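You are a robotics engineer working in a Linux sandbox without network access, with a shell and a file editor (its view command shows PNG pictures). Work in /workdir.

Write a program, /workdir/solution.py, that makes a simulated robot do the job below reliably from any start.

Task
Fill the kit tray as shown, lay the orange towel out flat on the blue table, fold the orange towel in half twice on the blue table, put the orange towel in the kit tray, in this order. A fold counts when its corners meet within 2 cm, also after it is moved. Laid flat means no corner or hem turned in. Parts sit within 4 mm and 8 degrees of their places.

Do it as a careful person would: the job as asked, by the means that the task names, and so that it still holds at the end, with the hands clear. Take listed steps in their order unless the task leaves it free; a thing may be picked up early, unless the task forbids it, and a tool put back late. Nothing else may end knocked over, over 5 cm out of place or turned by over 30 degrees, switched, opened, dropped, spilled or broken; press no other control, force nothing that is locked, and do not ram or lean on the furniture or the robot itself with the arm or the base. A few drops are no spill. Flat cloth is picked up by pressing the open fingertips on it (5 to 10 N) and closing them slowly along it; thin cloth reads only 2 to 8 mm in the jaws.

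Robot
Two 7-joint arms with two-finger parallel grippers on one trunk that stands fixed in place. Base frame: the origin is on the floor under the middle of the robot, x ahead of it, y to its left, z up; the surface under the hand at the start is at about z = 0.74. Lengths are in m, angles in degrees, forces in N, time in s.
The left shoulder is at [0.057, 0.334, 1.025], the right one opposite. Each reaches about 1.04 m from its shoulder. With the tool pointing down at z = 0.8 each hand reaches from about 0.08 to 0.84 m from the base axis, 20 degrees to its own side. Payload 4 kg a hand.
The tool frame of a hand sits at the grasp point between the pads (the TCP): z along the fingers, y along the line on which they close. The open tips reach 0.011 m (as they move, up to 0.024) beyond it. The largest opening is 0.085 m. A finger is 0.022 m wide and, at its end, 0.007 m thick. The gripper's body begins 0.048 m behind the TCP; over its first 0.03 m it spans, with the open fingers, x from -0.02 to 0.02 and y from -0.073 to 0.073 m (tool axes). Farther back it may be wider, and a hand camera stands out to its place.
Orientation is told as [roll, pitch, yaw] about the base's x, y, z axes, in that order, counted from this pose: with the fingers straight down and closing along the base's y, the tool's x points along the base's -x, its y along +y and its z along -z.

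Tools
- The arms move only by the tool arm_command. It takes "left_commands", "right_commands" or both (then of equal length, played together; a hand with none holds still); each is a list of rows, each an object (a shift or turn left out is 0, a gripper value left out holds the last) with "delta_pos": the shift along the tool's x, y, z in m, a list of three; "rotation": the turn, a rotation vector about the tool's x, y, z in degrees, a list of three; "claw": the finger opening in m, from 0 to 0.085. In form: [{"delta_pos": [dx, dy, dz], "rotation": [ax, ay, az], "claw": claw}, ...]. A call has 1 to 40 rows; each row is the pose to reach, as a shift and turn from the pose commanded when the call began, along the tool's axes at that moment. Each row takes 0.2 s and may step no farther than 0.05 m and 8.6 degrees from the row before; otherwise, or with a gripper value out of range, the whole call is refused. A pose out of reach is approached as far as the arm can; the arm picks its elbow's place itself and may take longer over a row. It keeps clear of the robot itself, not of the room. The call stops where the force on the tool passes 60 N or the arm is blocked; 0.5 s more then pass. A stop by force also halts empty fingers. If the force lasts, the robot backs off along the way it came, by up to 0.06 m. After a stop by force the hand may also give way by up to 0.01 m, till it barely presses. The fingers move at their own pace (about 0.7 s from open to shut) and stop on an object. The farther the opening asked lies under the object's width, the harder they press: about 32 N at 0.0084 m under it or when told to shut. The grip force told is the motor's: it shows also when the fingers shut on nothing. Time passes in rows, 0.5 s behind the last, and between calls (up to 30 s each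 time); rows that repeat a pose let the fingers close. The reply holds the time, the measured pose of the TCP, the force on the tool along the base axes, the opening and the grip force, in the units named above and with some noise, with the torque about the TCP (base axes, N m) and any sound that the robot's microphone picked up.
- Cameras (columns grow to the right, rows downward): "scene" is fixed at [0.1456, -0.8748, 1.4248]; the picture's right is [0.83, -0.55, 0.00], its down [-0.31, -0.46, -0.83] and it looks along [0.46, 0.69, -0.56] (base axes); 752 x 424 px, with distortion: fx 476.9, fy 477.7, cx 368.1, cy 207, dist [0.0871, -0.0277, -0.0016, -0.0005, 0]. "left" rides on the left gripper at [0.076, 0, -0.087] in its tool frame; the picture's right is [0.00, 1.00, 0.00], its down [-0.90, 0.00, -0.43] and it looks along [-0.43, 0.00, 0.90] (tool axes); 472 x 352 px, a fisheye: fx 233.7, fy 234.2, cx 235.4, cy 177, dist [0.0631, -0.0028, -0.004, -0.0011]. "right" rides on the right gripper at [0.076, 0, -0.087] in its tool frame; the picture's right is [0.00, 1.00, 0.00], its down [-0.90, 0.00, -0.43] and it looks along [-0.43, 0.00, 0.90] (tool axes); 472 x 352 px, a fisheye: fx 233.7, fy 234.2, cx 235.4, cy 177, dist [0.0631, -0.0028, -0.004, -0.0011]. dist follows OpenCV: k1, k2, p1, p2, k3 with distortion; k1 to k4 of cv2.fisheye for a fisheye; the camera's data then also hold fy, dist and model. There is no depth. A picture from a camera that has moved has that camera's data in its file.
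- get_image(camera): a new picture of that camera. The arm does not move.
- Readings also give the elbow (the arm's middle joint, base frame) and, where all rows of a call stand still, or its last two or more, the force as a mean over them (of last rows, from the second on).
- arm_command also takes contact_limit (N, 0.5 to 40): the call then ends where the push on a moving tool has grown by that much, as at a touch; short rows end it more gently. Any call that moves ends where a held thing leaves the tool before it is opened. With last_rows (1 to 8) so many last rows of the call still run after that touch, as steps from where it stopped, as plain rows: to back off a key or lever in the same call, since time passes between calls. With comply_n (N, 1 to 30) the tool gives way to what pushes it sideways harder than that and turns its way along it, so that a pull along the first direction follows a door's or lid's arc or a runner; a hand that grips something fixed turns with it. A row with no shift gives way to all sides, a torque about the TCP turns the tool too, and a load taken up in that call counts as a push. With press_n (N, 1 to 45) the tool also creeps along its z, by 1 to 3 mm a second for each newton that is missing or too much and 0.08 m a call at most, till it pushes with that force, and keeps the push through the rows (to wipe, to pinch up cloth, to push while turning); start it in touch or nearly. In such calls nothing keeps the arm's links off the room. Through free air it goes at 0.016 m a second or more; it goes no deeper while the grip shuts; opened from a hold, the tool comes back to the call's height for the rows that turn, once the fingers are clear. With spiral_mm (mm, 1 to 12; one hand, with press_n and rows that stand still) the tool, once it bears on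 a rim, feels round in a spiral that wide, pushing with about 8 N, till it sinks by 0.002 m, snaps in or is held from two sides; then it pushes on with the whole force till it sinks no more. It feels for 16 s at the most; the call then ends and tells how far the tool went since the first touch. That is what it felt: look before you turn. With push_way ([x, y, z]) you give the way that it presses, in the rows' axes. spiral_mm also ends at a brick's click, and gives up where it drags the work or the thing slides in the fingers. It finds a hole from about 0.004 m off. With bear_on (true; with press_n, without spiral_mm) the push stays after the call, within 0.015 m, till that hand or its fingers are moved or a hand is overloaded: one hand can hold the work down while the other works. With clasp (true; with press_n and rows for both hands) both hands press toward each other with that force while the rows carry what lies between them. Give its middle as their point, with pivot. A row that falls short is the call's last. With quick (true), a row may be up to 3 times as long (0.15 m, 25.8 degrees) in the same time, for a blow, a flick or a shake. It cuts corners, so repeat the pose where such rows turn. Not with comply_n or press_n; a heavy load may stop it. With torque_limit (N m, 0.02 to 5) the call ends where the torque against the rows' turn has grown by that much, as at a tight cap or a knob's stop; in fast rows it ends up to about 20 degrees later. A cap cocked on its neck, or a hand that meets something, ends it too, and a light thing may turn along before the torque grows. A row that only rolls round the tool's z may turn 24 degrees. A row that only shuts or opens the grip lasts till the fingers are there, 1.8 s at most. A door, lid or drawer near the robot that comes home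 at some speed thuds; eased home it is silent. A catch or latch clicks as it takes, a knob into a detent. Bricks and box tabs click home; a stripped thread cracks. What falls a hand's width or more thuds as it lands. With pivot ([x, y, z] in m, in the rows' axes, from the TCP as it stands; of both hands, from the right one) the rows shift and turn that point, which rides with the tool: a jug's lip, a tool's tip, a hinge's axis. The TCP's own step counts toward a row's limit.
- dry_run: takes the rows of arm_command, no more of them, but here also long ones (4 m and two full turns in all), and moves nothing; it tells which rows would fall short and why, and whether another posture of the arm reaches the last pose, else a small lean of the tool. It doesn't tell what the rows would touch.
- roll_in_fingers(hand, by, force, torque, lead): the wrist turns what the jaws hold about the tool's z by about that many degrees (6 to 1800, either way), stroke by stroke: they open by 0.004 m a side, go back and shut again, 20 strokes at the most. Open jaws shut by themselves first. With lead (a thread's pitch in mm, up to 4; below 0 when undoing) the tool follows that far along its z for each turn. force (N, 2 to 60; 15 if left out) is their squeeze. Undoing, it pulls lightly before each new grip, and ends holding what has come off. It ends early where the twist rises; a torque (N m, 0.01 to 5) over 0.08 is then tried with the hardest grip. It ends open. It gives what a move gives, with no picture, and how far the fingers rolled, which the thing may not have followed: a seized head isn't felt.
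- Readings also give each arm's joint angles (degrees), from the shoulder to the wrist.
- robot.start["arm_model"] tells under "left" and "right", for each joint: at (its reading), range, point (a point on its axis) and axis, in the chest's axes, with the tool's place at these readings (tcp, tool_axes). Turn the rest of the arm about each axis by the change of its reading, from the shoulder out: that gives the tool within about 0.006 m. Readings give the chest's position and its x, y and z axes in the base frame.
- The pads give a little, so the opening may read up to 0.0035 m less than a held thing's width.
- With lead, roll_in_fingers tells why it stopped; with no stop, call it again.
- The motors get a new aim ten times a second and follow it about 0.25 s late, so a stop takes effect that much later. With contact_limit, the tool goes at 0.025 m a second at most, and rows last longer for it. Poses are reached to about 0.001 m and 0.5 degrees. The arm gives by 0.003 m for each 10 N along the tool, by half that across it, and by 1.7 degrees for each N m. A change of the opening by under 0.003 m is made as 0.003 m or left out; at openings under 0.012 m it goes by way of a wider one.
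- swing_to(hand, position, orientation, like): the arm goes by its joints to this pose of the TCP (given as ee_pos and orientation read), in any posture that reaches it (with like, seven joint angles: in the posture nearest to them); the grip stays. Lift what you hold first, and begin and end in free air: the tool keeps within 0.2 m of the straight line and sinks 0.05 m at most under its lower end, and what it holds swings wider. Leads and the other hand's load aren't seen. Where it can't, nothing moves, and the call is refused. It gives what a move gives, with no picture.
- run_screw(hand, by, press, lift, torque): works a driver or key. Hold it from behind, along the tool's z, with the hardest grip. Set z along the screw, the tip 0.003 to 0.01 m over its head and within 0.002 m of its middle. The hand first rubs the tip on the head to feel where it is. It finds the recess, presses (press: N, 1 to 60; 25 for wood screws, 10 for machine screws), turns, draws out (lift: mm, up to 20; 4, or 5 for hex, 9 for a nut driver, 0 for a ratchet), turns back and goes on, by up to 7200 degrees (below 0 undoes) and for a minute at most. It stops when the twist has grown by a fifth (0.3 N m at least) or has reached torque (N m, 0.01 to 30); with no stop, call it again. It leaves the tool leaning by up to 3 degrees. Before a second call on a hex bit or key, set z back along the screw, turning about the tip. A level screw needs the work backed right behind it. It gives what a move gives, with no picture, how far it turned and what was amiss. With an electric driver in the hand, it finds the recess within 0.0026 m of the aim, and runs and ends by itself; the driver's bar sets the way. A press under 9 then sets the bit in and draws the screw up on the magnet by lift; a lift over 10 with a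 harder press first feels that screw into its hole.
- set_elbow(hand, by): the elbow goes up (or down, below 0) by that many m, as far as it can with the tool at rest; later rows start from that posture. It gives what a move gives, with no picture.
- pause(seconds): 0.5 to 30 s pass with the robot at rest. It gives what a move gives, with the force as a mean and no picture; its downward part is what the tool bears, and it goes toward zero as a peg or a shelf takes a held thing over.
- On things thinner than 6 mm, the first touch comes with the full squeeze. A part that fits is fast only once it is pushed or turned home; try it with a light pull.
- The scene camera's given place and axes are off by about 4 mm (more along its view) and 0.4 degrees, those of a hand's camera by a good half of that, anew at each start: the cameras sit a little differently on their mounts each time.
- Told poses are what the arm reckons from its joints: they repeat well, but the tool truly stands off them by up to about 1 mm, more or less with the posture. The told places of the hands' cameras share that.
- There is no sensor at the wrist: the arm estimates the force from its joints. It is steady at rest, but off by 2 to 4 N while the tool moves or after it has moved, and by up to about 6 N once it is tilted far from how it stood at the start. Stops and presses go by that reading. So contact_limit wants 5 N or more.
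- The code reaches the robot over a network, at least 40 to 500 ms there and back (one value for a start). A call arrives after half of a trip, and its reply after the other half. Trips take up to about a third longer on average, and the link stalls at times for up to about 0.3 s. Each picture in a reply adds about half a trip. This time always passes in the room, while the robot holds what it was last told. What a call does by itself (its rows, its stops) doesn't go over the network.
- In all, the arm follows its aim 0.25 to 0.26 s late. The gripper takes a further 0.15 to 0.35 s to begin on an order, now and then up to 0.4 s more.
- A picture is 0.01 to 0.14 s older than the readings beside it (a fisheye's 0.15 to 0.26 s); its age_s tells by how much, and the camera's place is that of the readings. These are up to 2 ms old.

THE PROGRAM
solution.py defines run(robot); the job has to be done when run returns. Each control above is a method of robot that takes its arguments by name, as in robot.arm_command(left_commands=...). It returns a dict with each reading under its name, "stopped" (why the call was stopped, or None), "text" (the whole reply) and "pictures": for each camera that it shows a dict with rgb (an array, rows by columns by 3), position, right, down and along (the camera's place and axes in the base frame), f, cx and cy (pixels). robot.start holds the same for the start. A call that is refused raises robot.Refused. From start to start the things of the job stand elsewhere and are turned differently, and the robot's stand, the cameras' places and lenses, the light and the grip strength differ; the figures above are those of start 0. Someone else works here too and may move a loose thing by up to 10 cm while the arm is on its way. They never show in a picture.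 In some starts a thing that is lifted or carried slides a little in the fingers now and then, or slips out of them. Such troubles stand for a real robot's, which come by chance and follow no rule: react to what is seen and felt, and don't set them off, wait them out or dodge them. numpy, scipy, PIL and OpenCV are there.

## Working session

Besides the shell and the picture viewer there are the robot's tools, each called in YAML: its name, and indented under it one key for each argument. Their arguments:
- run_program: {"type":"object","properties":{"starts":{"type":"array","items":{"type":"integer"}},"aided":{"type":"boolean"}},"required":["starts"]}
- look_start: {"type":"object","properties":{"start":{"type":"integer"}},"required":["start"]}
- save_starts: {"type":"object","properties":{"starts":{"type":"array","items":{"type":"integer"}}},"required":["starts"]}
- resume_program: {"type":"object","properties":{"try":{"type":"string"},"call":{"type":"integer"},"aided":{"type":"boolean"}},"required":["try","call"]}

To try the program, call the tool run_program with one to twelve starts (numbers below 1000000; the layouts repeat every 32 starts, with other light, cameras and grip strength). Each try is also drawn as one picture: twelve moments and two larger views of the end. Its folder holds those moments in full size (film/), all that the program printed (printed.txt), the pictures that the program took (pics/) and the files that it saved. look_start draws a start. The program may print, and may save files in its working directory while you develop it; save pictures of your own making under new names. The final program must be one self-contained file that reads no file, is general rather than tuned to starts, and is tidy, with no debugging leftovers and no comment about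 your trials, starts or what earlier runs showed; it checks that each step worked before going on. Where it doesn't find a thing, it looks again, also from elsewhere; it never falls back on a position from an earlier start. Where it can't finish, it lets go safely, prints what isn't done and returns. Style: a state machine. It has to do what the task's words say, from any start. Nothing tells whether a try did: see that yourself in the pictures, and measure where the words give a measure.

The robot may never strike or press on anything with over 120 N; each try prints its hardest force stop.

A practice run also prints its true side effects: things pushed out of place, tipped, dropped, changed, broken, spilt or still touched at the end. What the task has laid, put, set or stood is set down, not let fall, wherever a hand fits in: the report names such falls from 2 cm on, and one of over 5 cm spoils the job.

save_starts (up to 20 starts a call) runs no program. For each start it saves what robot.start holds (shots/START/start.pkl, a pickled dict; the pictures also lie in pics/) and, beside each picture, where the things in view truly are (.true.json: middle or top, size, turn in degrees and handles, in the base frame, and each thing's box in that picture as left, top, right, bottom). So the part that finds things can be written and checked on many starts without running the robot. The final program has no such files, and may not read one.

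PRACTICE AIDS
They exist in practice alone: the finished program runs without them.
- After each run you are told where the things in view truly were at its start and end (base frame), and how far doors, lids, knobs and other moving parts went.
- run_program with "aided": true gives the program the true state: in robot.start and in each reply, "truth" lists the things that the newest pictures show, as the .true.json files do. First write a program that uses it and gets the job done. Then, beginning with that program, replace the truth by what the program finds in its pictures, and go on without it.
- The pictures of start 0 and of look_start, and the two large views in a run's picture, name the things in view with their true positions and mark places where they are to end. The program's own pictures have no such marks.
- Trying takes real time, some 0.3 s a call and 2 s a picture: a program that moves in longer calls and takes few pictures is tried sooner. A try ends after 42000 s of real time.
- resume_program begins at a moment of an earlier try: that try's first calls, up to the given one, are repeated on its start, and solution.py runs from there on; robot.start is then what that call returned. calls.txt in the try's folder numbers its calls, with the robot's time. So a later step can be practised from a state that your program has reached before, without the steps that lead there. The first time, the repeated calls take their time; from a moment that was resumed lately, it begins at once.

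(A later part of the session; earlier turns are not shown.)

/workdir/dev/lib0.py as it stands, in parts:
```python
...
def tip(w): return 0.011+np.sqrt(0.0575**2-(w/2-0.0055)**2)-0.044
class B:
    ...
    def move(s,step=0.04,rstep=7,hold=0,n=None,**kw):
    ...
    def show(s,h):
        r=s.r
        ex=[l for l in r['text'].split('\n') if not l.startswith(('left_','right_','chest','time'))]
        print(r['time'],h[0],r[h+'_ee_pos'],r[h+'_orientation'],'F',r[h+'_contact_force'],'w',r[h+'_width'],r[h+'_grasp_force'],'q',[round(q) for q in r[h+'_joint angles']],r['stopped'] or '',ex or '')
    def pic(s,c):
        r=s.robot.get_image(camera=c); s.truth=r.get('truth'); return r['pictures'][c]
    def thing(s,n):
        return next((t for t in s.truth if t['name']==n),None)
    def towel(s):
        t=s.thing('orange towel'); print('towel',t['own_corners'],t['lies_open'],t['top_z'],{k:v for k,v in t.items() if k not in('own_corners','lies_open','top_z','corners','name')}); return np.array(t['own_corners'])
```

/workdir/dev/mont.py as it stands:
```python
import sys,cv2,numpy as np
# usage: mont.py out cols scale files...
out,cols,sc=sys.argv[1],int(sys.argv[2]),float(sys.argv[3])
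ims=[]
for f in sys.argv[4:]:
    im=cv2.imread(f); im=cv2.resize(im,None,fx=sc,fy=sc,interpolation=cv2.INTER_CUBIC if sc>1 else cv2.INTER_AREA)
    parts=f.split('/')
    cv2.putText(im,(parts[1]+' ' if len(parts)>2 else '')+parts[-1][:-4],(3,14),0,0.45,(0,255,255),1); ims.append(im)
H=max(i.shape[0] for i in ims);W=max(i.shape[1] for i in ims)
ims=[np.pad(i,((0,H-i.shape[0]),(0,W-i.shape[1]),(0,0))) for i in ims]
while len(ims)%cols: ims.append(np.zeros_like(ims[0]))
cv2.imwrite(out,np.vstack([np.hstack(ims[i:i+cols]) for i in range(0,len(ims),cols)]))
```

run_program:
  starts: [10]
  aided: true

```text
start 10: the program ran to its end; ended at 16 s after 16 calls; force stops 0; side effects: none; picture: runs/005_start10/film.png
truly, at the start (base frame, m): gloss bottle middle [0.575, 0.289, 0.798], turned 34.0 degrees; rain repellent bottle middle [0.742, 0.259, 0.783], turned -32.0 degrees; scent vial middle [0.631, 0.483, 0.773], turned -137.0 degrees; wax pot middle [0.436, 0.161, 0.764], turned -6.0 degrees; applicator block middle [0.596, 0.36, 0.766], turned -67.0 degrees; orange towel middle [0.673, 0.144, 0.76], its own corners [[0.721, 0.217, 0.744], [0.757, 0.077, 0.747], [0.675, 0.015, 0.743], [0.569, 0.265, 0.743]], 34% lying open; blue table top [0.744, -0.06, 0.74], turned -90.0 degrees; kit tray top [0.545, -0.395, 0.744], turned -90.0 degrees; kit tray middle [0.58, -0.395, 0.756], turned -90.0 degrees
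truly, at the end (base frame, m): gloss bottle middle [0.575, 0.289, 0.798], turned 34.0 degrees; rain repellent bottle middle [0.742, 0.259, 0.783], turned -32.0 degrees; scent vial middle [0.631, 0.483, 0.773], turned -137.0 degrees; wax pot middle [0.436, 0.161, 0.764], turned -6.0 degrees; applicator block middle [0.596, 0.36, 0.766], turned -67.0 degrees; orange towel middle [0.673, 0.144, 0.76], its own corners [[0.721, 0.217, 0.744], [0.757, 0.077, 0.747], [0.675, 0.015, 0.743], [0.569, 0.265, 0.743]], 34% lying open; blue table top [0.744, -0.06, 0.74], turned -90.0 degrees; kit tray top [0.545, -0.395, 0.744], turned -90.0 degrees; kit tray middle [0.58, -0.395, 0.756], turned -90.0 degrees; leaflet middle [0.928, -0.426, 0.873], turned -73.0 degrees; kit carton middle [0.98, 0.06, 0.8], turned -73.0 degrees
505] [0.0, -0.2, 100.0] F [0.6, -1.4, 1.6] w 0.0853 0.1 q [-33, 15, -39, 91, 10, 77, 73]  ["left joints allow a turn about the tool's z of: [150.0, -260.0]", "right joints allow a turn about the tool's z of: [260.0, -100.0]"]
3.6 r [0.4503, -0.35, 1.0496] [-0.3, 0.0, -100.0] F [3.2, -0.8, 1.0] w 0.0853 0.1 q [-16, 13, -16, 92, 4, 76, 79]  ["left joints allow a turn about the tool's z of: [150.0, -260.0]", "right joints allow a turn about the tool's z of: [260.0, -100.0]"]
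6.7 l [0.6439, 0.1441, 0.9301] [0.5, 24.9, -179.8] F [1.2, -1.8, 1.3] w 0.0853 0.0 q [18, 33, -7, 90, 22, 36, -38]  ["left joints allow a turn about the tool's z of: [240.0, -200.0]", "right joints allow a turn about the tool's z of: [240.0, -220.0]"]
6.7 r [0.6709, -0.3951, 0.8719] [-0.1, 25.4, -179.0] F [2.6, -1.5, 1.4] w 0.0853 0.0 q [-7, 36, 2, 96, -13, 23, 20]  ["left joints allow a turn about the tool's z of: [240.0, -200.0]", "right joints allow a turn about the tool's z of: [240.0, -220.0]"]
8.6 l [0.6727, 0.1439, 0.8803] [-0.2, 25.1, 179.8] F [1.0, -1.1, 3.0] w 0.0853 0.1 q [18, 40, -6, 88, 24, 31, -40]  ["left joints allow a turn about the tool's z of: [240.0, -200.0]", "right joints allow a turn about the tool's z of: [240.0, -220.0]"]
8.6 r [0.7001, -0.3943, 0.8293] [-0.1, 25.0, -178.9] F [1.6, -0.6, 1.8] w 0.0853 0.0 q [-7, 44, 2, 91, -14, 21, 20]  ["left joints allow a turn about the tool's z of: [240.0, -200.0]", "right joints allow a turn about the tool's z of: [240.0, -220.0]"]
11.3 l [0.7233, 0.1441, 0.9002] [-0.2, 0.0, -179.9] F [0.9, -0.5, 0.8] w 0.0853 0.1 q [13, 64, -14, 28, 13, 89, -19]  ["left joints allow a turn about the tool's z of: [200.0, -160.0]", "right joints allow a turn about the tool's z of: [270.0, -150.0]"]
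11.3 r [0.6992, -0.3953, 0.8304] [0.0, 24.6, -135.0] F [2.4, -0.4, 1.1] w 0.0853 0.0 q [-29, 52, -24, 77, -4, 41, 63]  ["left joints allow a turn about the tool's z of: [200.0, -160.0]", "right joints allow a turn about the tool's z of: [270.0, -150.0]"]
15.5 l [0.6225, 0.144, 0.8993] [0.4, 44.7, -179.7] F [0.5, -0.5, 0.8] w 0.0 16.1 q [60, 38, 46, 117, 40, -9, -73]  ["left joints allow a turn about the tool's z of: [330.0, -220.0]", "right joints allow a turn about the tool's z of: [280.0, -150.0]"]
15.5 r [0.7004, -0.3955, 0.83] [0.1, 25.3, -135.0] F [3.7, -1.0, 0.6] w 0.0399 0.1 q [-29, 52, -25, 77, -4, 40, 63]  ["left joints allow a turn about the tool's z of: [330.0, -220.0]", "right joints allow a turn about the tool's z of: [280.0, -150.0]"]
```

```bash
cd /workdir && ls runs/005_start10/pics/*.png; P=runs/005_start10/pics; python3 dev/mont.py view/a.png 2 1.7 $(ls $P/*left.png | tail -4|head -3) $(ls $P/*right.png | tail -4|head -1);  python3 dev/mont.py view/b.png 1 1.5 $(ls $P/*scene.png | tail -2)
```

```text
runs/005_start10/pics/000_left.png
runs/005_start10/pics/000_right.png
runs/005_start10/pics/000_scene.png
runs/005_start10/pics/004_left.png
runs/005_start10/pics/005_right.png
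runs/005_start10/pics/006_scene.png
runs/005_start10/pics/008_left.png
runs/005_start10/pics/009_right.png
runs/005_start10/pics/011_left.png
runs/005_start10/pics/012_right.png
runs/005_start10/pics/013_scene.png
runs/005_start10/pics/015_left.png
runs/005_start10/pics/016_right.png
runs/005_start10/pics/017_scene.png
```

View /workdir/view/a.png

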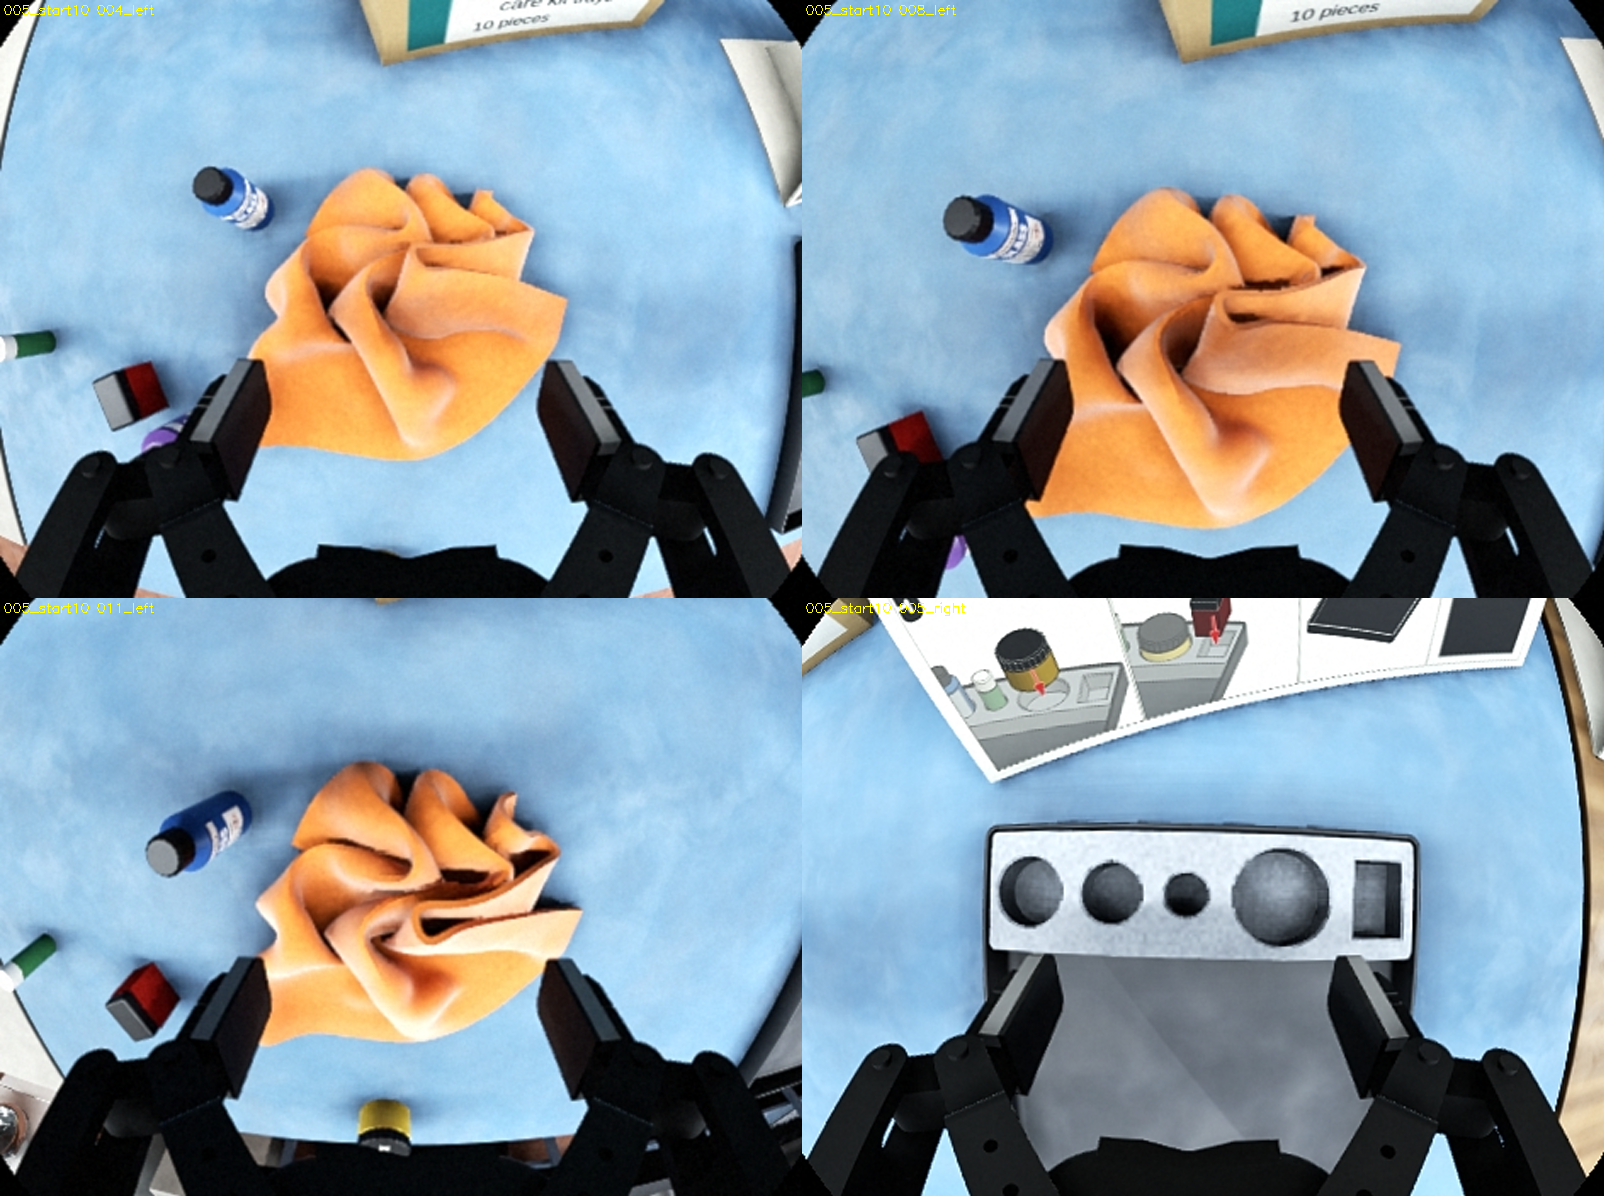

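View /workdir/view/b.png

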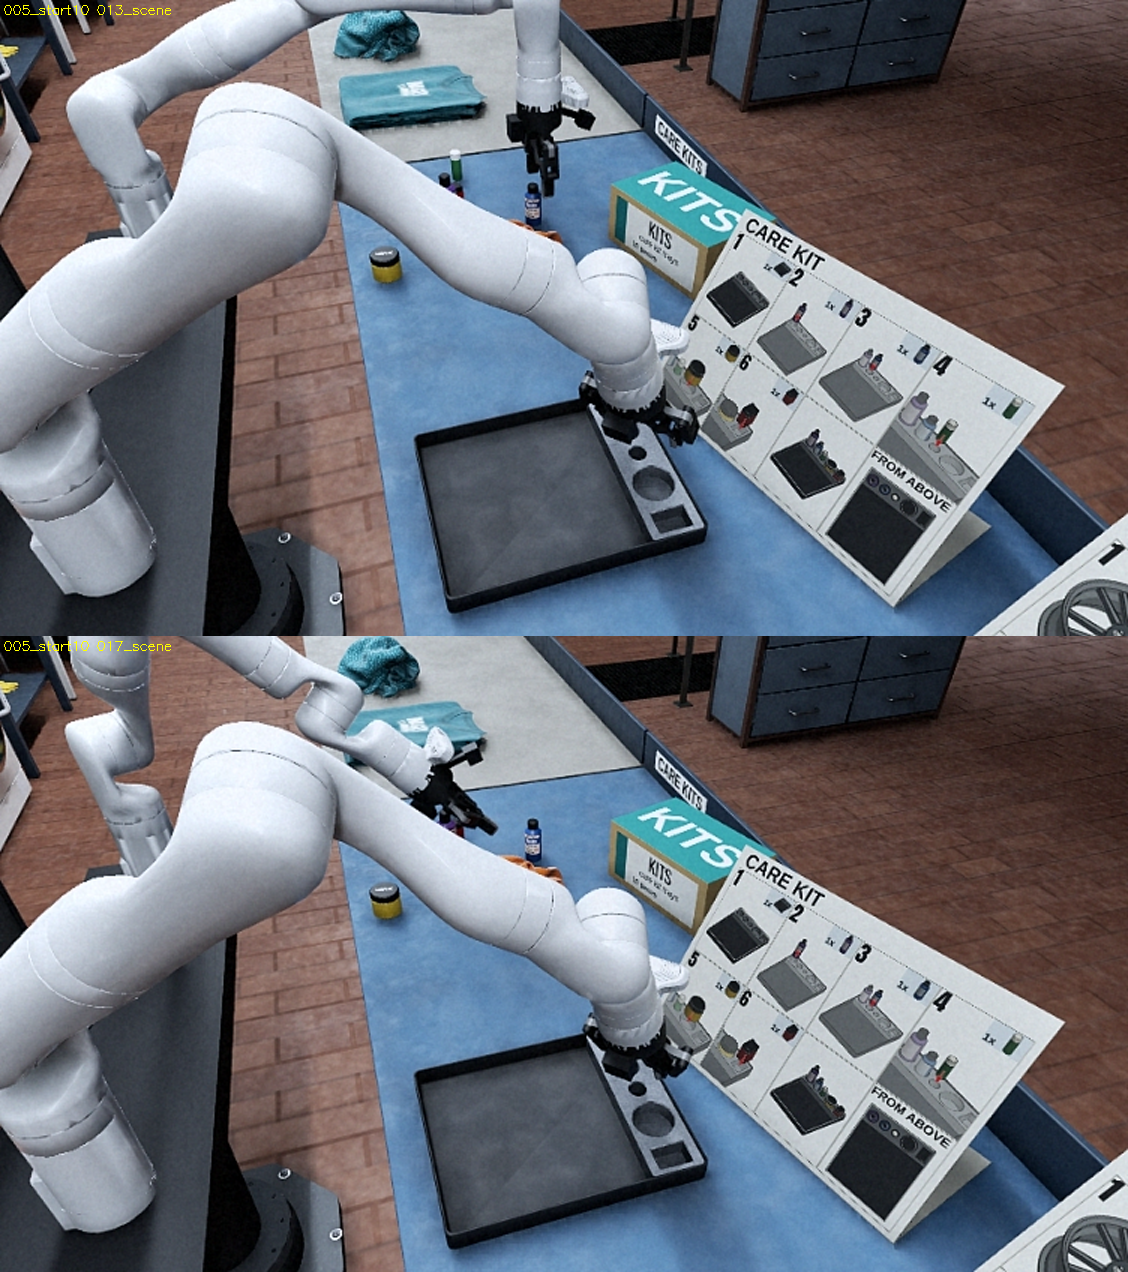

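```bash
cd /workdir && sed -i "s/if not l.startswith(('left_','right_','chest','time'))/if not l.startswith(('left_','right_','chest','time','left joints','right joints'))/" dev/lib0.py && cat > dev/e2.py <<'EOF'
def run(robot):
    b=B(robot)
    c=b.towel()
    b.move(left=([0.45,0.35,1.05],[0,0,100]),right=([0.45,-0.35,1.05],[0,0,-100]))
    b.move(left=([0.62,0.17,0.92],[0,10,180]),right=([0.55,-0.25,0.95],[0,10,-179]))
    b.pic('left')
    b.move(left=([0.55,0.3,0.95],[0,10,180]),right=([0.68,0.02,0.9],[0,20,-170]))
    b.pic('right')
    print(b.thing('orange towel'))
EOF
cat dev/lib0.py dev/e2.py > solution.py
cat > dev/cam.py <<'EOF'
import numpy as np, json, cv2
def load(path):
    p=json.load(open(path[:-4]+'.json'))
    for k in ('position','right','down','along','dist'): p[k]=np.array(p[k])
    p['rgb']=cv2.imread(path)[:,:,::-1].copy(); return p
def project(p,X):
    d=np.asarray(X)-p['position']; x=d@p['right'];y=d@p['down'];z=d@p['along'];k=p['dist']
    if p['model']=='fisheye':
        r=np.hypot(x,y)+1e-12; t=np.arctan2(r,z); t2=t*t
        s=t*(1+t2*(k[0]+t2*(k[1]+t2*(k[2]+t2*k[3]))))/r; a,b=x*s,y*s
    else:
        x=x/z;y=y/z;r2=x*x+y*y;s=1+r2*(k[0]+r2*(k[1]+r2*k[4]))
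        a=x*s+2*k[2]*x*y+k[3]*(r2+2*x*x); b=y*s+k[2]*(r2+2*y*y)+2*k[3]*x*y
    return np.stack([p['f']*a+p['cx'],p['fy']*b+p['cy']],-1)
def ortho(p,c,half,z,res=0.001,grid=0.05):
    n=int(round(2*half/res)); i=np.arange(n)
    X,Y=np.meshgrid(c[0]+half-(i+.5)*res,c[1]+half-(i+.5)*res,indexing='ij')
    uv=project(p,np.stack([X,Y,np.full_like(X,z)],-1)).astype(np.float32)
    im=cv2.remap(p['rgb'][:,:,::-1].copy(),uv[...,0],uv[...,1],cv2.INTER_CUBIC)
    f=lambda q:(int(round((c[1]+half-q[1])/res-.5)),int(round((c[0]+half-q[0])/res-.5)))
    if grid:
        for x in np.arange(np.ceil((c[0]-half)/grid)*grid,c[0]+half,grid):
            cv2.putText(im,'%.2f'%x,(0,f((x,0))[1]+4),0,0.35,(0,0,255),1)
            for y in np.arange(np.ceil((c[1]-half)/grid)*grid,c[1]+half,grid):
                cv2.drawMarker(im,f((x,y)),(0,0,0),0,5); cv2.putText(im,'%.2f'%y,(f((0,y))[0]-12,n-3),0,0.35,(0,0,255),1)
    return im,f
EOF
```

```text
(no output)
```

run_program:
  starts: [4]
  aided: true

```text
start 4: the program ran to its end; ended at 9 s after 5 calls; force stops 0; side effects: none; picture: runs/006_start4/film.png
truly, at the start (base frame, m): gloss bottle middle [0.597, 0.397, 0.798], turned 3.0 degrees; rain repellent bottle middle [0.498, 0.238, 0.783], turned 148.0 degrees; scent vial middle [0.601, 0.303, 0.773], turned 68.0 degrees; wax pot middle [0.727, 0.473, 0.764], turned 43.0 degrees; applicator block middle [0.527, 0.39, 0.766], turned 10.0 degrees; orange towel middle [0.73, 0.123, 0.76], its own corners [[0.767, 0.205, 0.743], [0.826, 0.071, 0.745], [0.745, -0.007, 0.743], [0.608, 0.215, 0.743]], 34% lying open; blue table top [0.794, -0.06, 0.74], turned -90.0 degrees; kit tray top [0.595, -0.395, 0.744], turned -90.0 degrees; kit tray middle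 [0.63, -0.395, 0.756], turned -90.0 degrees
truly, at the end (base frame, m): gloss bottle middle [0.597, 0.397, 0.798], turned 3.0 degrees; rain repellent bottle middle [0.498, 0.238, 0.783], turned 148.0 degrees; scent vial middle [0.601, 0.303, 0.773], turned 68.0 degrees; wax pot middle [0.727, 0.473, 0.764], turned 43.0 degrees; applicator block middle [0.527, 0.39, 0.766], turned 10.0 degrees; orange towel middle [0.73, 0.123, 0.76], its own corners [[0.767, 0.205, 0.743], [0.826, 0.071, 0.745], [0.745, -0.007, 0.743], [0.608, 0.215, 0.743]], 34% lying open; blue table top [0.794, -0.06, 0.74], turned -90.0 degrees; kit tray top [0.595, -0.395, 0.744], turned -90.0 degrees; kit carton middle [1.03, 0.06, 0.8], turned -73.0 degrees; kit tray middle [0.63, -0.395, 0.756], turned -90.0 degrees
towel [[0.767, 0.205, 0.743], [0.826, 0.071, 0.745], [0.745, -0.007, 0.743], [0.608, 0.215, 0.743]] 0.34 0.816 {'centre': [0.73, 0.123, 0.76]}
3.6 l [0.4495, 0.3502, 1.0505] [0.2, 0.0, 100.1] F [0.5, -1.8, -1.0] w 0.0853 0.0 q [-37, 17, -45, 91, 12, 77, 70]  
3.6 r [0.4503, -0.3503, 1.0506] [0.2, 0.2, -100.3] F [1.9, 1.0, 1.4] w 0.0853 0.1 q [-15, 12, -14, 92, 3, 76, 80]  
6.6 l [0.6207, 0.1701, 0.92] [-0.1, 9.9, -179.8] F [0.9, -0.1, -0.3] w 0.0853 0.0 q [7, 38, -19, 79, 18, 56, -30]  
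6.6 r [0.5489, -0.2493, 0.9488] [0.1, 9.8, -178.8] F [-0.2, -0.4, 1.9] w 0.0853 0.0 q [10, 24, 0, 96, 2, 51, -10]  
9.1 l [0.5506, 0.2999, 0.9495] [0.1, 10.4, 179.5] F [0.1, -0.3, 0.6] w 0.0853 0.0 q [-11, 25, -22, 97, 13, 50, -14]  
9.1 r [0.6803, 0.0204, 0.8994] [0.4, 19.8, -169.9] F [2.9, 0.8, 1.3] w 0.0853 0.0 q [33, 50, 1, 60, 8, 52, -27]  
{'name': 'orange towel', 'centre': [0.73, 0.123, 0.76], 'corners': [[0.812, 0.18, 0.748], [0.614, 0.231, 0.743], [0.638, 0.048, 0.743], [0.799, 0.04, 0.762]], 'top_z': 0.816, 'own_corners': [[0.767, 0.205, 0.743], [0.826, 0.071, 0.745], [0.745, -0.007, 0.743], [0.608, 0.215, 0.743]], 'lies_open': 0.34}
```

```bash
cd /workdir && python3 -c "
import sys; sys.path.insert(0,'dev')
from cam import *
ims=[]
for s in range(32):
    th={}
    for c in ['scene','left','right']:
        for t in json.load(open(f'shots/{s}/pics/000_{c}.true.json'))['things']: th[t['name']]=t
    t=th['orange towel']; best=None
    for c in ['left','right','scene']:
        p=load(f'shots/{s}/pics/000_{c}.png')
        im,f=ortho(p,np.array(t['centre'])+[-0.02,0.02,0],0.19,0.745,res=0.0019,grid=0)
        h=cv2.cvtColor(im,cv2.COLOR_BGR2HSV); a=((h[...,0]<22)&(h[...,1]>110)&(h[...,2]>110)).sum()*(0.75 if c=='scene' else 1)
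        if best is None or a>best[0]: best=(a,im)
    im=best[1]
    for i,q in enumerate(t['own_corners']): cv2.circle(im,f(q),3,(0,255,0),1)
    cv2.putText(im,str(s),(2,14),0,0.5,(0,255,255),1); ims.append(im)
cv2.imwrite('view/a.png',np.vstack([np.hstack(ims[i:i+8]) for i in range(0,32,8)]))
"
```

```text
(no output)
```

View /workdir/view/a.png

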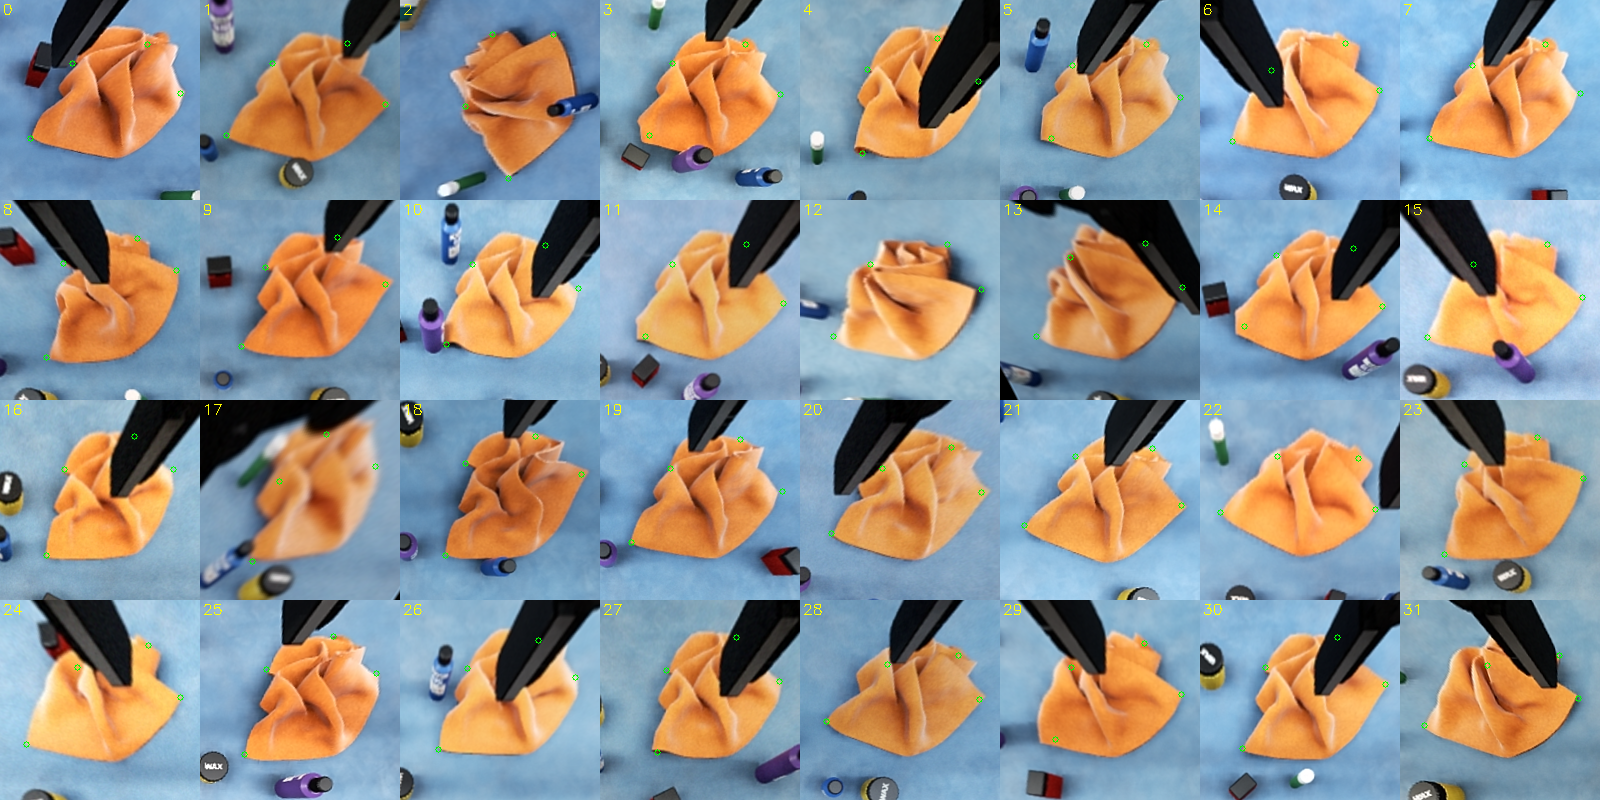

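```bash
cd /workdir && grep -A6 -E "== (22|26|19|28) " /tmp/all.txt | cut -c1-70; cat > dev/e2.py <<'EOF'
def run(robot):
    b=B(robot)
    c=b.towel()
    b.move(left=([0.45,0.35,1.05],[0,0,100]),right=([0.45,-0.25,1.05],[0,0,-100]))
    def u(a): return np.array([np.cos(np.radians(a)),np.sin(np.radians(a)),0])
    aL,aR=-28,35   # inward normals of hem
    pL=c[3]+0.018*u(aL-90)+0.012*u(aL); pR=c[2]+0.018*u(aR+90)+0.012*u(aR)
    W=0.05
    pL[2]=pR[2]=0.85
    b.move(left=(pL,[0,0,180+aL],W),right=(pR,[0,0,-180+aR],W))
    pL[2]=pR[2]=0.74+tip(W)+0.012
    b.move(left=(pL,None),right=(pR,None),step=0.02)
    b.pic('left');b.pic('right')
    b.move(left=(None,None),right=(None,None),press_n=7,n=5)
    b.pic('left');b.pic('right')
    b.move(left=(None,None,0.0),right=(None,None,0.0),press_n=7,n=10,hold=2)
    b.pic('left');b.pic('right');b.towel()
    pL[2]=pR[2]=0.85
    b.move(left=(pL,None),right=(pR,None),step=0.02)
    b.pic('left');b.pic('right');b.pic('scene');b.towel()
    b.move(left=([0.6,0.20,1.15],[0,0,180]),right=([0.6,-0.09,1.15],[0,0,180]),step=0.03)
    b.pic('scene');b.towel()
EOF
cat dev/lib0.py dev/e2.py > solution.py
```

```text
== 19 cam [ 0.1834 -1.0412  1.7591] [ 0.3456  0.6784 -0.6483] 573.3 (4
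    gloss bottle [0.495, 0.375, 0.798] [0.038, 0.038, 0.117] 127.0 0  
    rain repellent bottle [0.503, 0.475, 0.783] [0.032, 0.032, 0.086] 
    scent vial [0.714, 0.417, 0.773] [0.022, 0.022, 0.066] -12.0 0  
    wax pot [0.62, 0.416, 0.764] [0.052, 0.052, 0.048] -41.0 0  
    applicator block [0.485, 0.053, 0.766] [0.028, 0.042, 0.052] -54.0
    orange towel [0.625, 0.18, 0.76] None None  0.36 0.815
--
== 22 cam [ 0.3312 -1.0529  1.8734] [ 0.1905  0.6579 -0.7286] 573.3 (4
    gloss bottle [0.564, 0.503, 0.798] [0.038, 0.038, 0.117] 42.0 0  
    rain repellent bottle [0.43, 0.039, 0.783] [0.032, 0.032, 0.086] -
    scent vial [0.722, 0.331, 0.773] [0.022, 0.022, 0.066] 173.0 0  
    wax pot [0.441, 0.295, 0.764] [0.052, 0.052, 0.048] 84.0 0  
    applicator block [0.435, 0.131, 0.766] [0.028, 0.042, 0.052] 73.0 
    orange towel [0.661, 0.164, 0.759] None None  0.36 0.816
--
== 26 cam [0.0211 0.9763 2.1531] [ 0.3319 -0.6003 -0.7276] 573.3 (424,
    gloss bottle [0.648, 0.336, 0.798] [0.038, 0.038, 0.117] 19.0 0  
    rain repellent bottle [0.733, 0.221, 0.783] [0.032, 0.032, 0.086] 
    scent vial [0.492, 0.215, 0.773] [0.022, 0.022, 0.066] -178.0 0  
    wax pot [0.548, 0.293, 0.764] [0.052, 0.052, 0.048] 170.0 0  
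    applicator block [0.718, 0.338, 0.766] [0.028, 0.042, 0.052] 46.0 
    orange towel [0.739, 0.081, 0.759] None None  0.35 0.814
--
== 28 cam [ 0.2101 -0.8366  1.6286] [ 0.4156  0.5632 -0.7142] 502.1 (4
    gloss bottle [0.461, 0.426, 0.798] [0.038, 0.038, 0.117] 125.0 0  
    rain repellent bottle [0.447, 0.243, 0.783] [0.032, 0.032, 0.086] 
    scent vial [0.53, 0.344, 0.773] [0.022, 0.022, 0.066] 124.0 0  
    wax pot [0.439, 0.157, 0.764] [0.052, 0.052, 0.048] -13.0 0  
    applicator block [0.824, 0.368, 0.766] [0.028, 0.042, 0.052] 116.0
    orange towel [0.633, 0.089, 0.76] None None  0.34 0.815
```

run_program:
  starts: [22]
  aided: true

```text
start 22: the program ran to its end; ended at 31 s after 17 calls; force stops 0; side effects: kit towel is still touched; picture: runs/007_start22/film.png
truly, at the start (base frame, m): gloss bottle middle [0.564, 0.503, 0.798], turned 42.0 degrees; rain repellent bottle middle [0.43, 0.039, 0.783], turned -162.0 degrees; scent vial middle [0.722, 0.331, 0.773], turned 173.0 degrees; wax pot middle [0.441, 0.295, 0.764], turned 84.0 degrees; applicator block middle [0.435, 0.131, 0.766], turned 73.0 degrees; orange towel middle [0.661, 0.164, 0.759], its own corners [[0.724, 0.226, 0.743], [0.72, 0.072, 0.743], [0.623, 0.04, 0.743], [0.618, 0.335, 0.743]], 36% lying open; blue table top [0.744, -0.06, 0.74], turned -90.0 degrees; kit tray top [0.545, -0.395, 0.744], turned -90.0 degrees
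truly, at the end (base frame, m): gloss bottle middle [0.564, 0.503, 0.798], turned 42.0 degrees; rain repellent bottle middle [0.43, 0.039, 0.783], turned -162.0 degrees; scent vial middle [0.722, 0.331, 0.773], turned 173.0 degrees; wax pot middle [0.441, 0.295, 0.764], turned 84.0 degrees; applicator block middle [0.435, 0.131, 0.766], turned 73.0 degrees; orange towel middle [0.626, 0.051, 0.997], its own corners [[0.627, 0.215, 0.83], [0.629, -0.128, 0.856], [0.57, -0.092, 1.146], [0.587, 0.2, 1.126]], 19% lying open; blue table top [0.744, -0.06, 0.74], turned -90.0 degrees; kit tray top [0.545, -0.395, 0.744], turned -90.0 degrees
724, 0.226, 0.743], [0.72, 0.072, 0.743], [0.623, 0.04, 0.743], [0.618, 0.335, 0.743]] 0.36 0.816 {'centre': [0.661, 0.164, 0.759]}
3.9 l [0.4501, 0.3496, 1.0498] [0.3, 0.2, 99.9] F [0.9, -0.2, 1.2] w 0.0851 0.1 q [125, -21, 112, 94, 20, 79, 64]  
3.9 r [0.4495, -0.25, 1.0497] [-0.1, 0.1, -100.1] F [-1.1, 1.1, -0.6] w 0.0851 0.1 q [3, 13, -11, 91, 2, 76, 66]  
7.6 l [0.6211, 0.3144, 0.8508] [-0.2, 0.1, 151.8] F [-0.6, 2.5, -1.9] w 0.0504 0.1 q [160, -49, 143, 79, 31, 62, 6]  
7.6 r [0.6236, 0.0613, 0.8511] [-0.1, 0.1, -144.9] F [-1.0, 1.3, -1.2] w 0.0504 0.1 q [34, 63, -2, 36, 1, 80, 0]  
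9.3 l [0.6194, 0.3135, 0.7724] [-0.1, 0.0, 151.8] F [0.7, 1.9, 0.3] w 0.0504 0.0 q [159, -56, 142, 82, 39, 55, 0]  
9.3 r [0.6218, 0.061, 0.7722] [-0.1, 0.0, -144.9] F [-1.6, 0.6, -0.9] w 0.0504 0.1 q [34, 67, -2, 42, 2, 70, 0]  
11.8 l [0.6204, 0.3138, 0.764] [0.0, 0.2, 151.8] F [0.7, 2.4, 5.9] w 0.0507 0.4 q [159, -57, 142, 82, 40, 54, 0]  
11.8 r [0.6225, 0.0612, 0.7627] [-0.3, 0.3, -144.9] F [-0.8, 1.6, 6.6] w 0.0504 0.6 q [34, 68, -2, 43, 1, 69, 0]  
22.1 l [0.6213, 0.3138, 0.7675] [-0.5, 0.4, 152.3] F [0.7, 1.3, 7.2] w 0.0064 9.0 q [159, -57, 142, 82, 40, 54, -1]  
22.1 r [0.6224, 0.0635, 0.766] [0.0, 0.6, -144.8] F [-1.1, 2.1, 7.0] w 0.0053 4.3 q [34, 68, -2, 43, 2, 69, 0]  
towel [[0.724, 0.226, 0.743], [0.725, 0.071, 0.743], [0.601, 0.046, 0.769], [0.611, 0.322, 0.743]] 0.3 0.815 {'centre': [0.665, 0.164, 0.76]}
25.5 l [0.6192, 0.3134, 0.8455] [-0.4, 0.2, 151.8] F [0.2, 2.0, -1.0] w 0.0045 24.9 q [158, -51, 138, 80, 36, 63, 3]  
25.5 r [0.6227, 0.0602, 0.8424] [0.3, 0.1, -144.9] F [-0.5, 0.9, -1.7] w 0.0045 3.5 q [34, 63, -2, 38, 2, 79, 0]  
towel [[0.723, 0.226, 0.743], [0.727, 0.072, 0.743], [0.603, 0.042, 0.846], [0.608, 0.321, 0.821]] 0.3 0.851 {'centre': [0.663, 0.163, 0.773]}
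30.1 l [0.601, 0.1985, 1.1504] [0.3, 0.1, 179.9] F [1.4, -0.9, -0.6] w 0.0045 25.0 q [175, -44, 118, 34, 42, 114, -28]  ['right hand out of reach, approached as far as the arm can: row 12 (row 12: joint 6 at its end (1 is at the shoulder); short by 0.008 m and 1.0 degrees)']
30.1 r [0.6002, -0.0872, 1.1439] [-0.6, 0.2, -179.5] F [-0.8, 2.7, -0.8] w 0.0048 3.3 q [24, 48, 4, 15, -4, 117, -23]  ['right hand out of reach, approached as far as the arm can: row 12 (row 12: joint 6 at its end (1 is at the shoulder); short by 0.008 m and 1.0 degrees)']
towel [[0.601, 0.212, 0.831], [0.635, -0.126, 0.856], [0.57, -0.092, 1.146], [0.587, 0.2, 1.126]] 0.19 1.149 {'centre': [0.625, 0.052, 0.997]}
```

```bash
cd /workdir; R=$(ls -d runs/* | tail -1); head -c 1500 $R/printed.txt; python3 dev/mont.py view/a.png 4 0.85 $(ls $R/pics/*left.png $R/pics/*right.png| grep -v 000_);  python3 dev/mont.py view/b.png 2 1 $(ls $R/pics/*scene.png | tail -2)
```

```text
towel [[0.724, 0.226, 0.743], [0.72, 0.072, 0.743], [0.623, 0.04, 0.743], [0.618, 0.335, 0.743]] 0.36 0.816 {'centre': [0.661, 0.164, 0.759]}
3.9 l [0.4501, 0.3496, 1.0498] [0.3, 0.2, 99.9] F [0.9, -0.2, 1.2] w 0.0851 0.1 q [125, -21, 112, 94, 20, 79, 64]  
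3.9 r [0.4495, -0.25, 1.0497] [-0.1, 0.1, -100.1] F [-1.1, 1.1, -0.6] w 0.0851 0.1 q [3, 13, -11, 91, 2, 76, 66]  
7.6 l [0.6211, 0.3144, 0.8508] [-0.2, 0.1, 151.8] F [-0.6, 2.5, -1.9] w 0.0504 0.1 q [160, -49, 143, 79, 31, 62, 6]  
7.6 r [0.6236, 0.0613, 0.8511] [-0.1, 0.1, -144.9] F [-1.0, 1.3, -1.2] w 0.0504 0.1 q [34, 63, -2, 36, 1, 80, 0]  
9.3 l [0.6194, 0.3135, 0.7724] [-0.1, 0.0, 151.8] F [0.7, 1.9, 0.3] w 0.0504 0.0 q [159, -56, 142, 82, 39, 55, 0]  
9.3 r [0.6218, 0.061, 0.7722] [-0.1, 0.0, -144.9] F [-1.6, 0.6, -0.9] w 0.0504 0.1 q [34, 67, -2, 42, 2, 70, 0]  
11.8 l [0.6204, 0.3138, 0.764] [0.0, 0.2, 151.8] F [0.7, 2.4, 5.9] w 0.0507 0.4 q [159, -57, 142, 82, 40, 54, 0]  
11.8 r [0.6225, 0.0612, 0.7627] [-0.3, 0.3, -144.9] F [-0.8, 1.6, 6.6] w 0.0504 0.6 q [34, 68, -2, 43, 1, 69, 0]  
22.1 l [0.6213, 0.3138, 0.7675] [-0.5, 0.4, 152.3] F [0.7, 1.3, 7.2] w 0.0064 9.0 q [159, -57, 142, 82, 40, 54, -1]  
22.1 r [0.6224, 0.0635, 0.766] [0.0, 0.6, -144.8] F [-1.1, 2.1, 7.0] w 0.0053 4.3 q [34, 68, -2, 43, 2, 69, 0]  
towel [[0.724, 0.226, 0.743], [0.725, 0.071, 0.743], [0.601, 0.046, 0.769], [0.611, 0.322, 0.743]] 0.3 0.815 {'centre': [0.665, 0.164, 0.76]}
25.5 l [0.6192, 0.3134, 0.8455] [-0.4, 0.2, 151.8] F [0.2, 2.
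```

View /workdir/view/a.png

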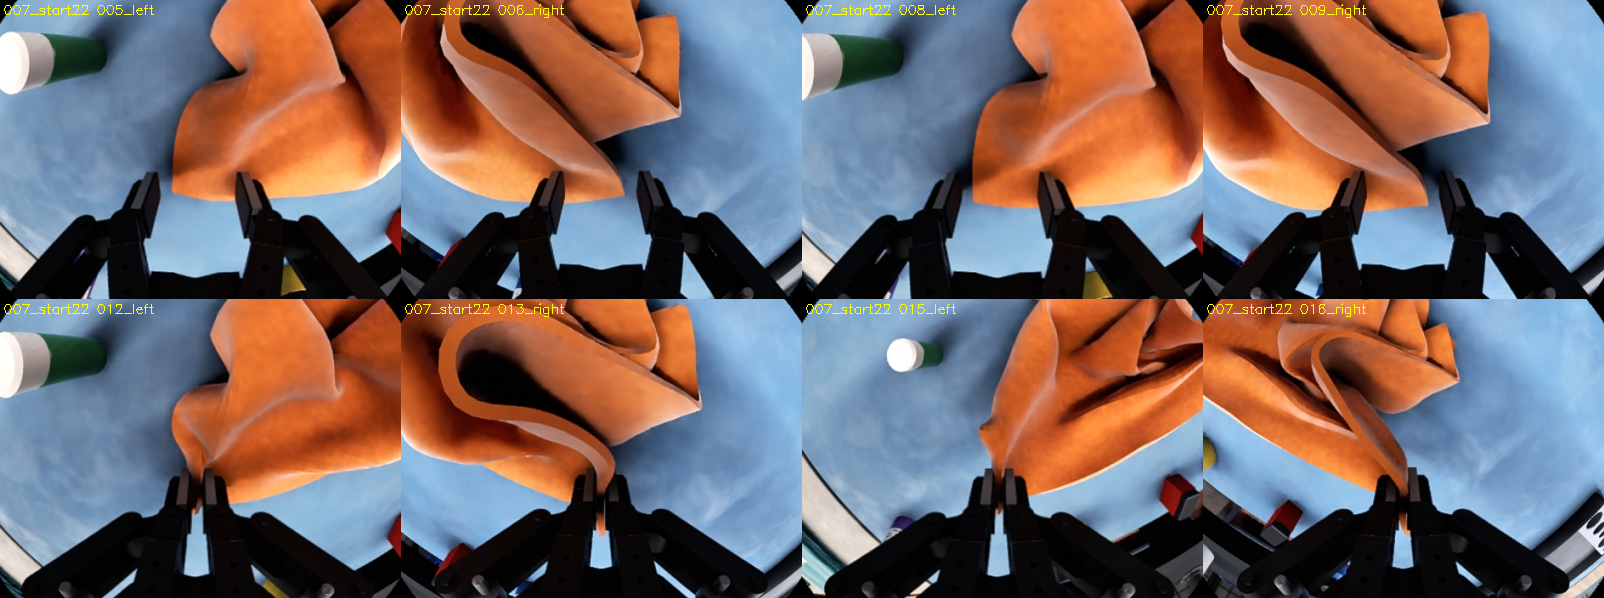

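View /workdir/view/b.png

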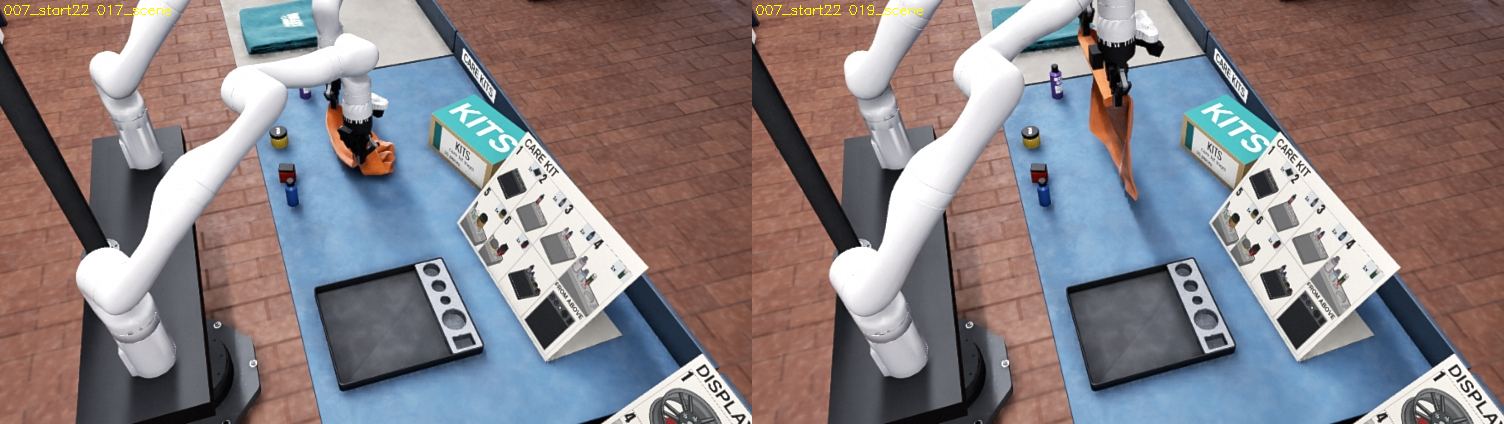

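```bash
cd /workdir && cat > dev/e3.py <<'EOF'
def run(robot):
    b=B(robot)
    b.move(left=([0.6,0.20,1.12],[0,20,180]),right=([0.6,-0.11,1.12],[0,20,180]),step=0.02)
    b.towel()
    b.move(left=([0.84,0.205,1.07],[0,30,180]),right=([0.84,-0.115,1.07],[0,30,180]),step=0.02,hold=3)
    b.towel()
    b.move(left=([0.68,0.205,0.92],[0,15,180]),right=([0.68,-0.115,0.92],[0,15,180]),step=0.025)
    b.towel();b.pic('scene')
    b.move(left=([0.52,0.205,0.775],[0,0,180]),right=([0.52,-0.115,0.775],[0,0,180]),step=0.025)
    b.towel();b.pic('left');b.pic('right')
    b.move(left=(None,None,0.04),right=(None,None,0.04),hold=2)
    b.towel()
    b.move(left=([0.52,0.205,0.85],[0,0,180]),right=([0.52,-0.115,0.85],[0,0,180]),step=0.025)
    b.move(left=([0.52,0.35,0.95],[0,0,180]),right=([0.56,0.04,0.98],[0,25,180],0.085))
    b.towel();b.pic('right');b.pic('scene')
EOF
cat dev/lib0.py dev/e3.py > solution.py
```

```text
(no output)
```

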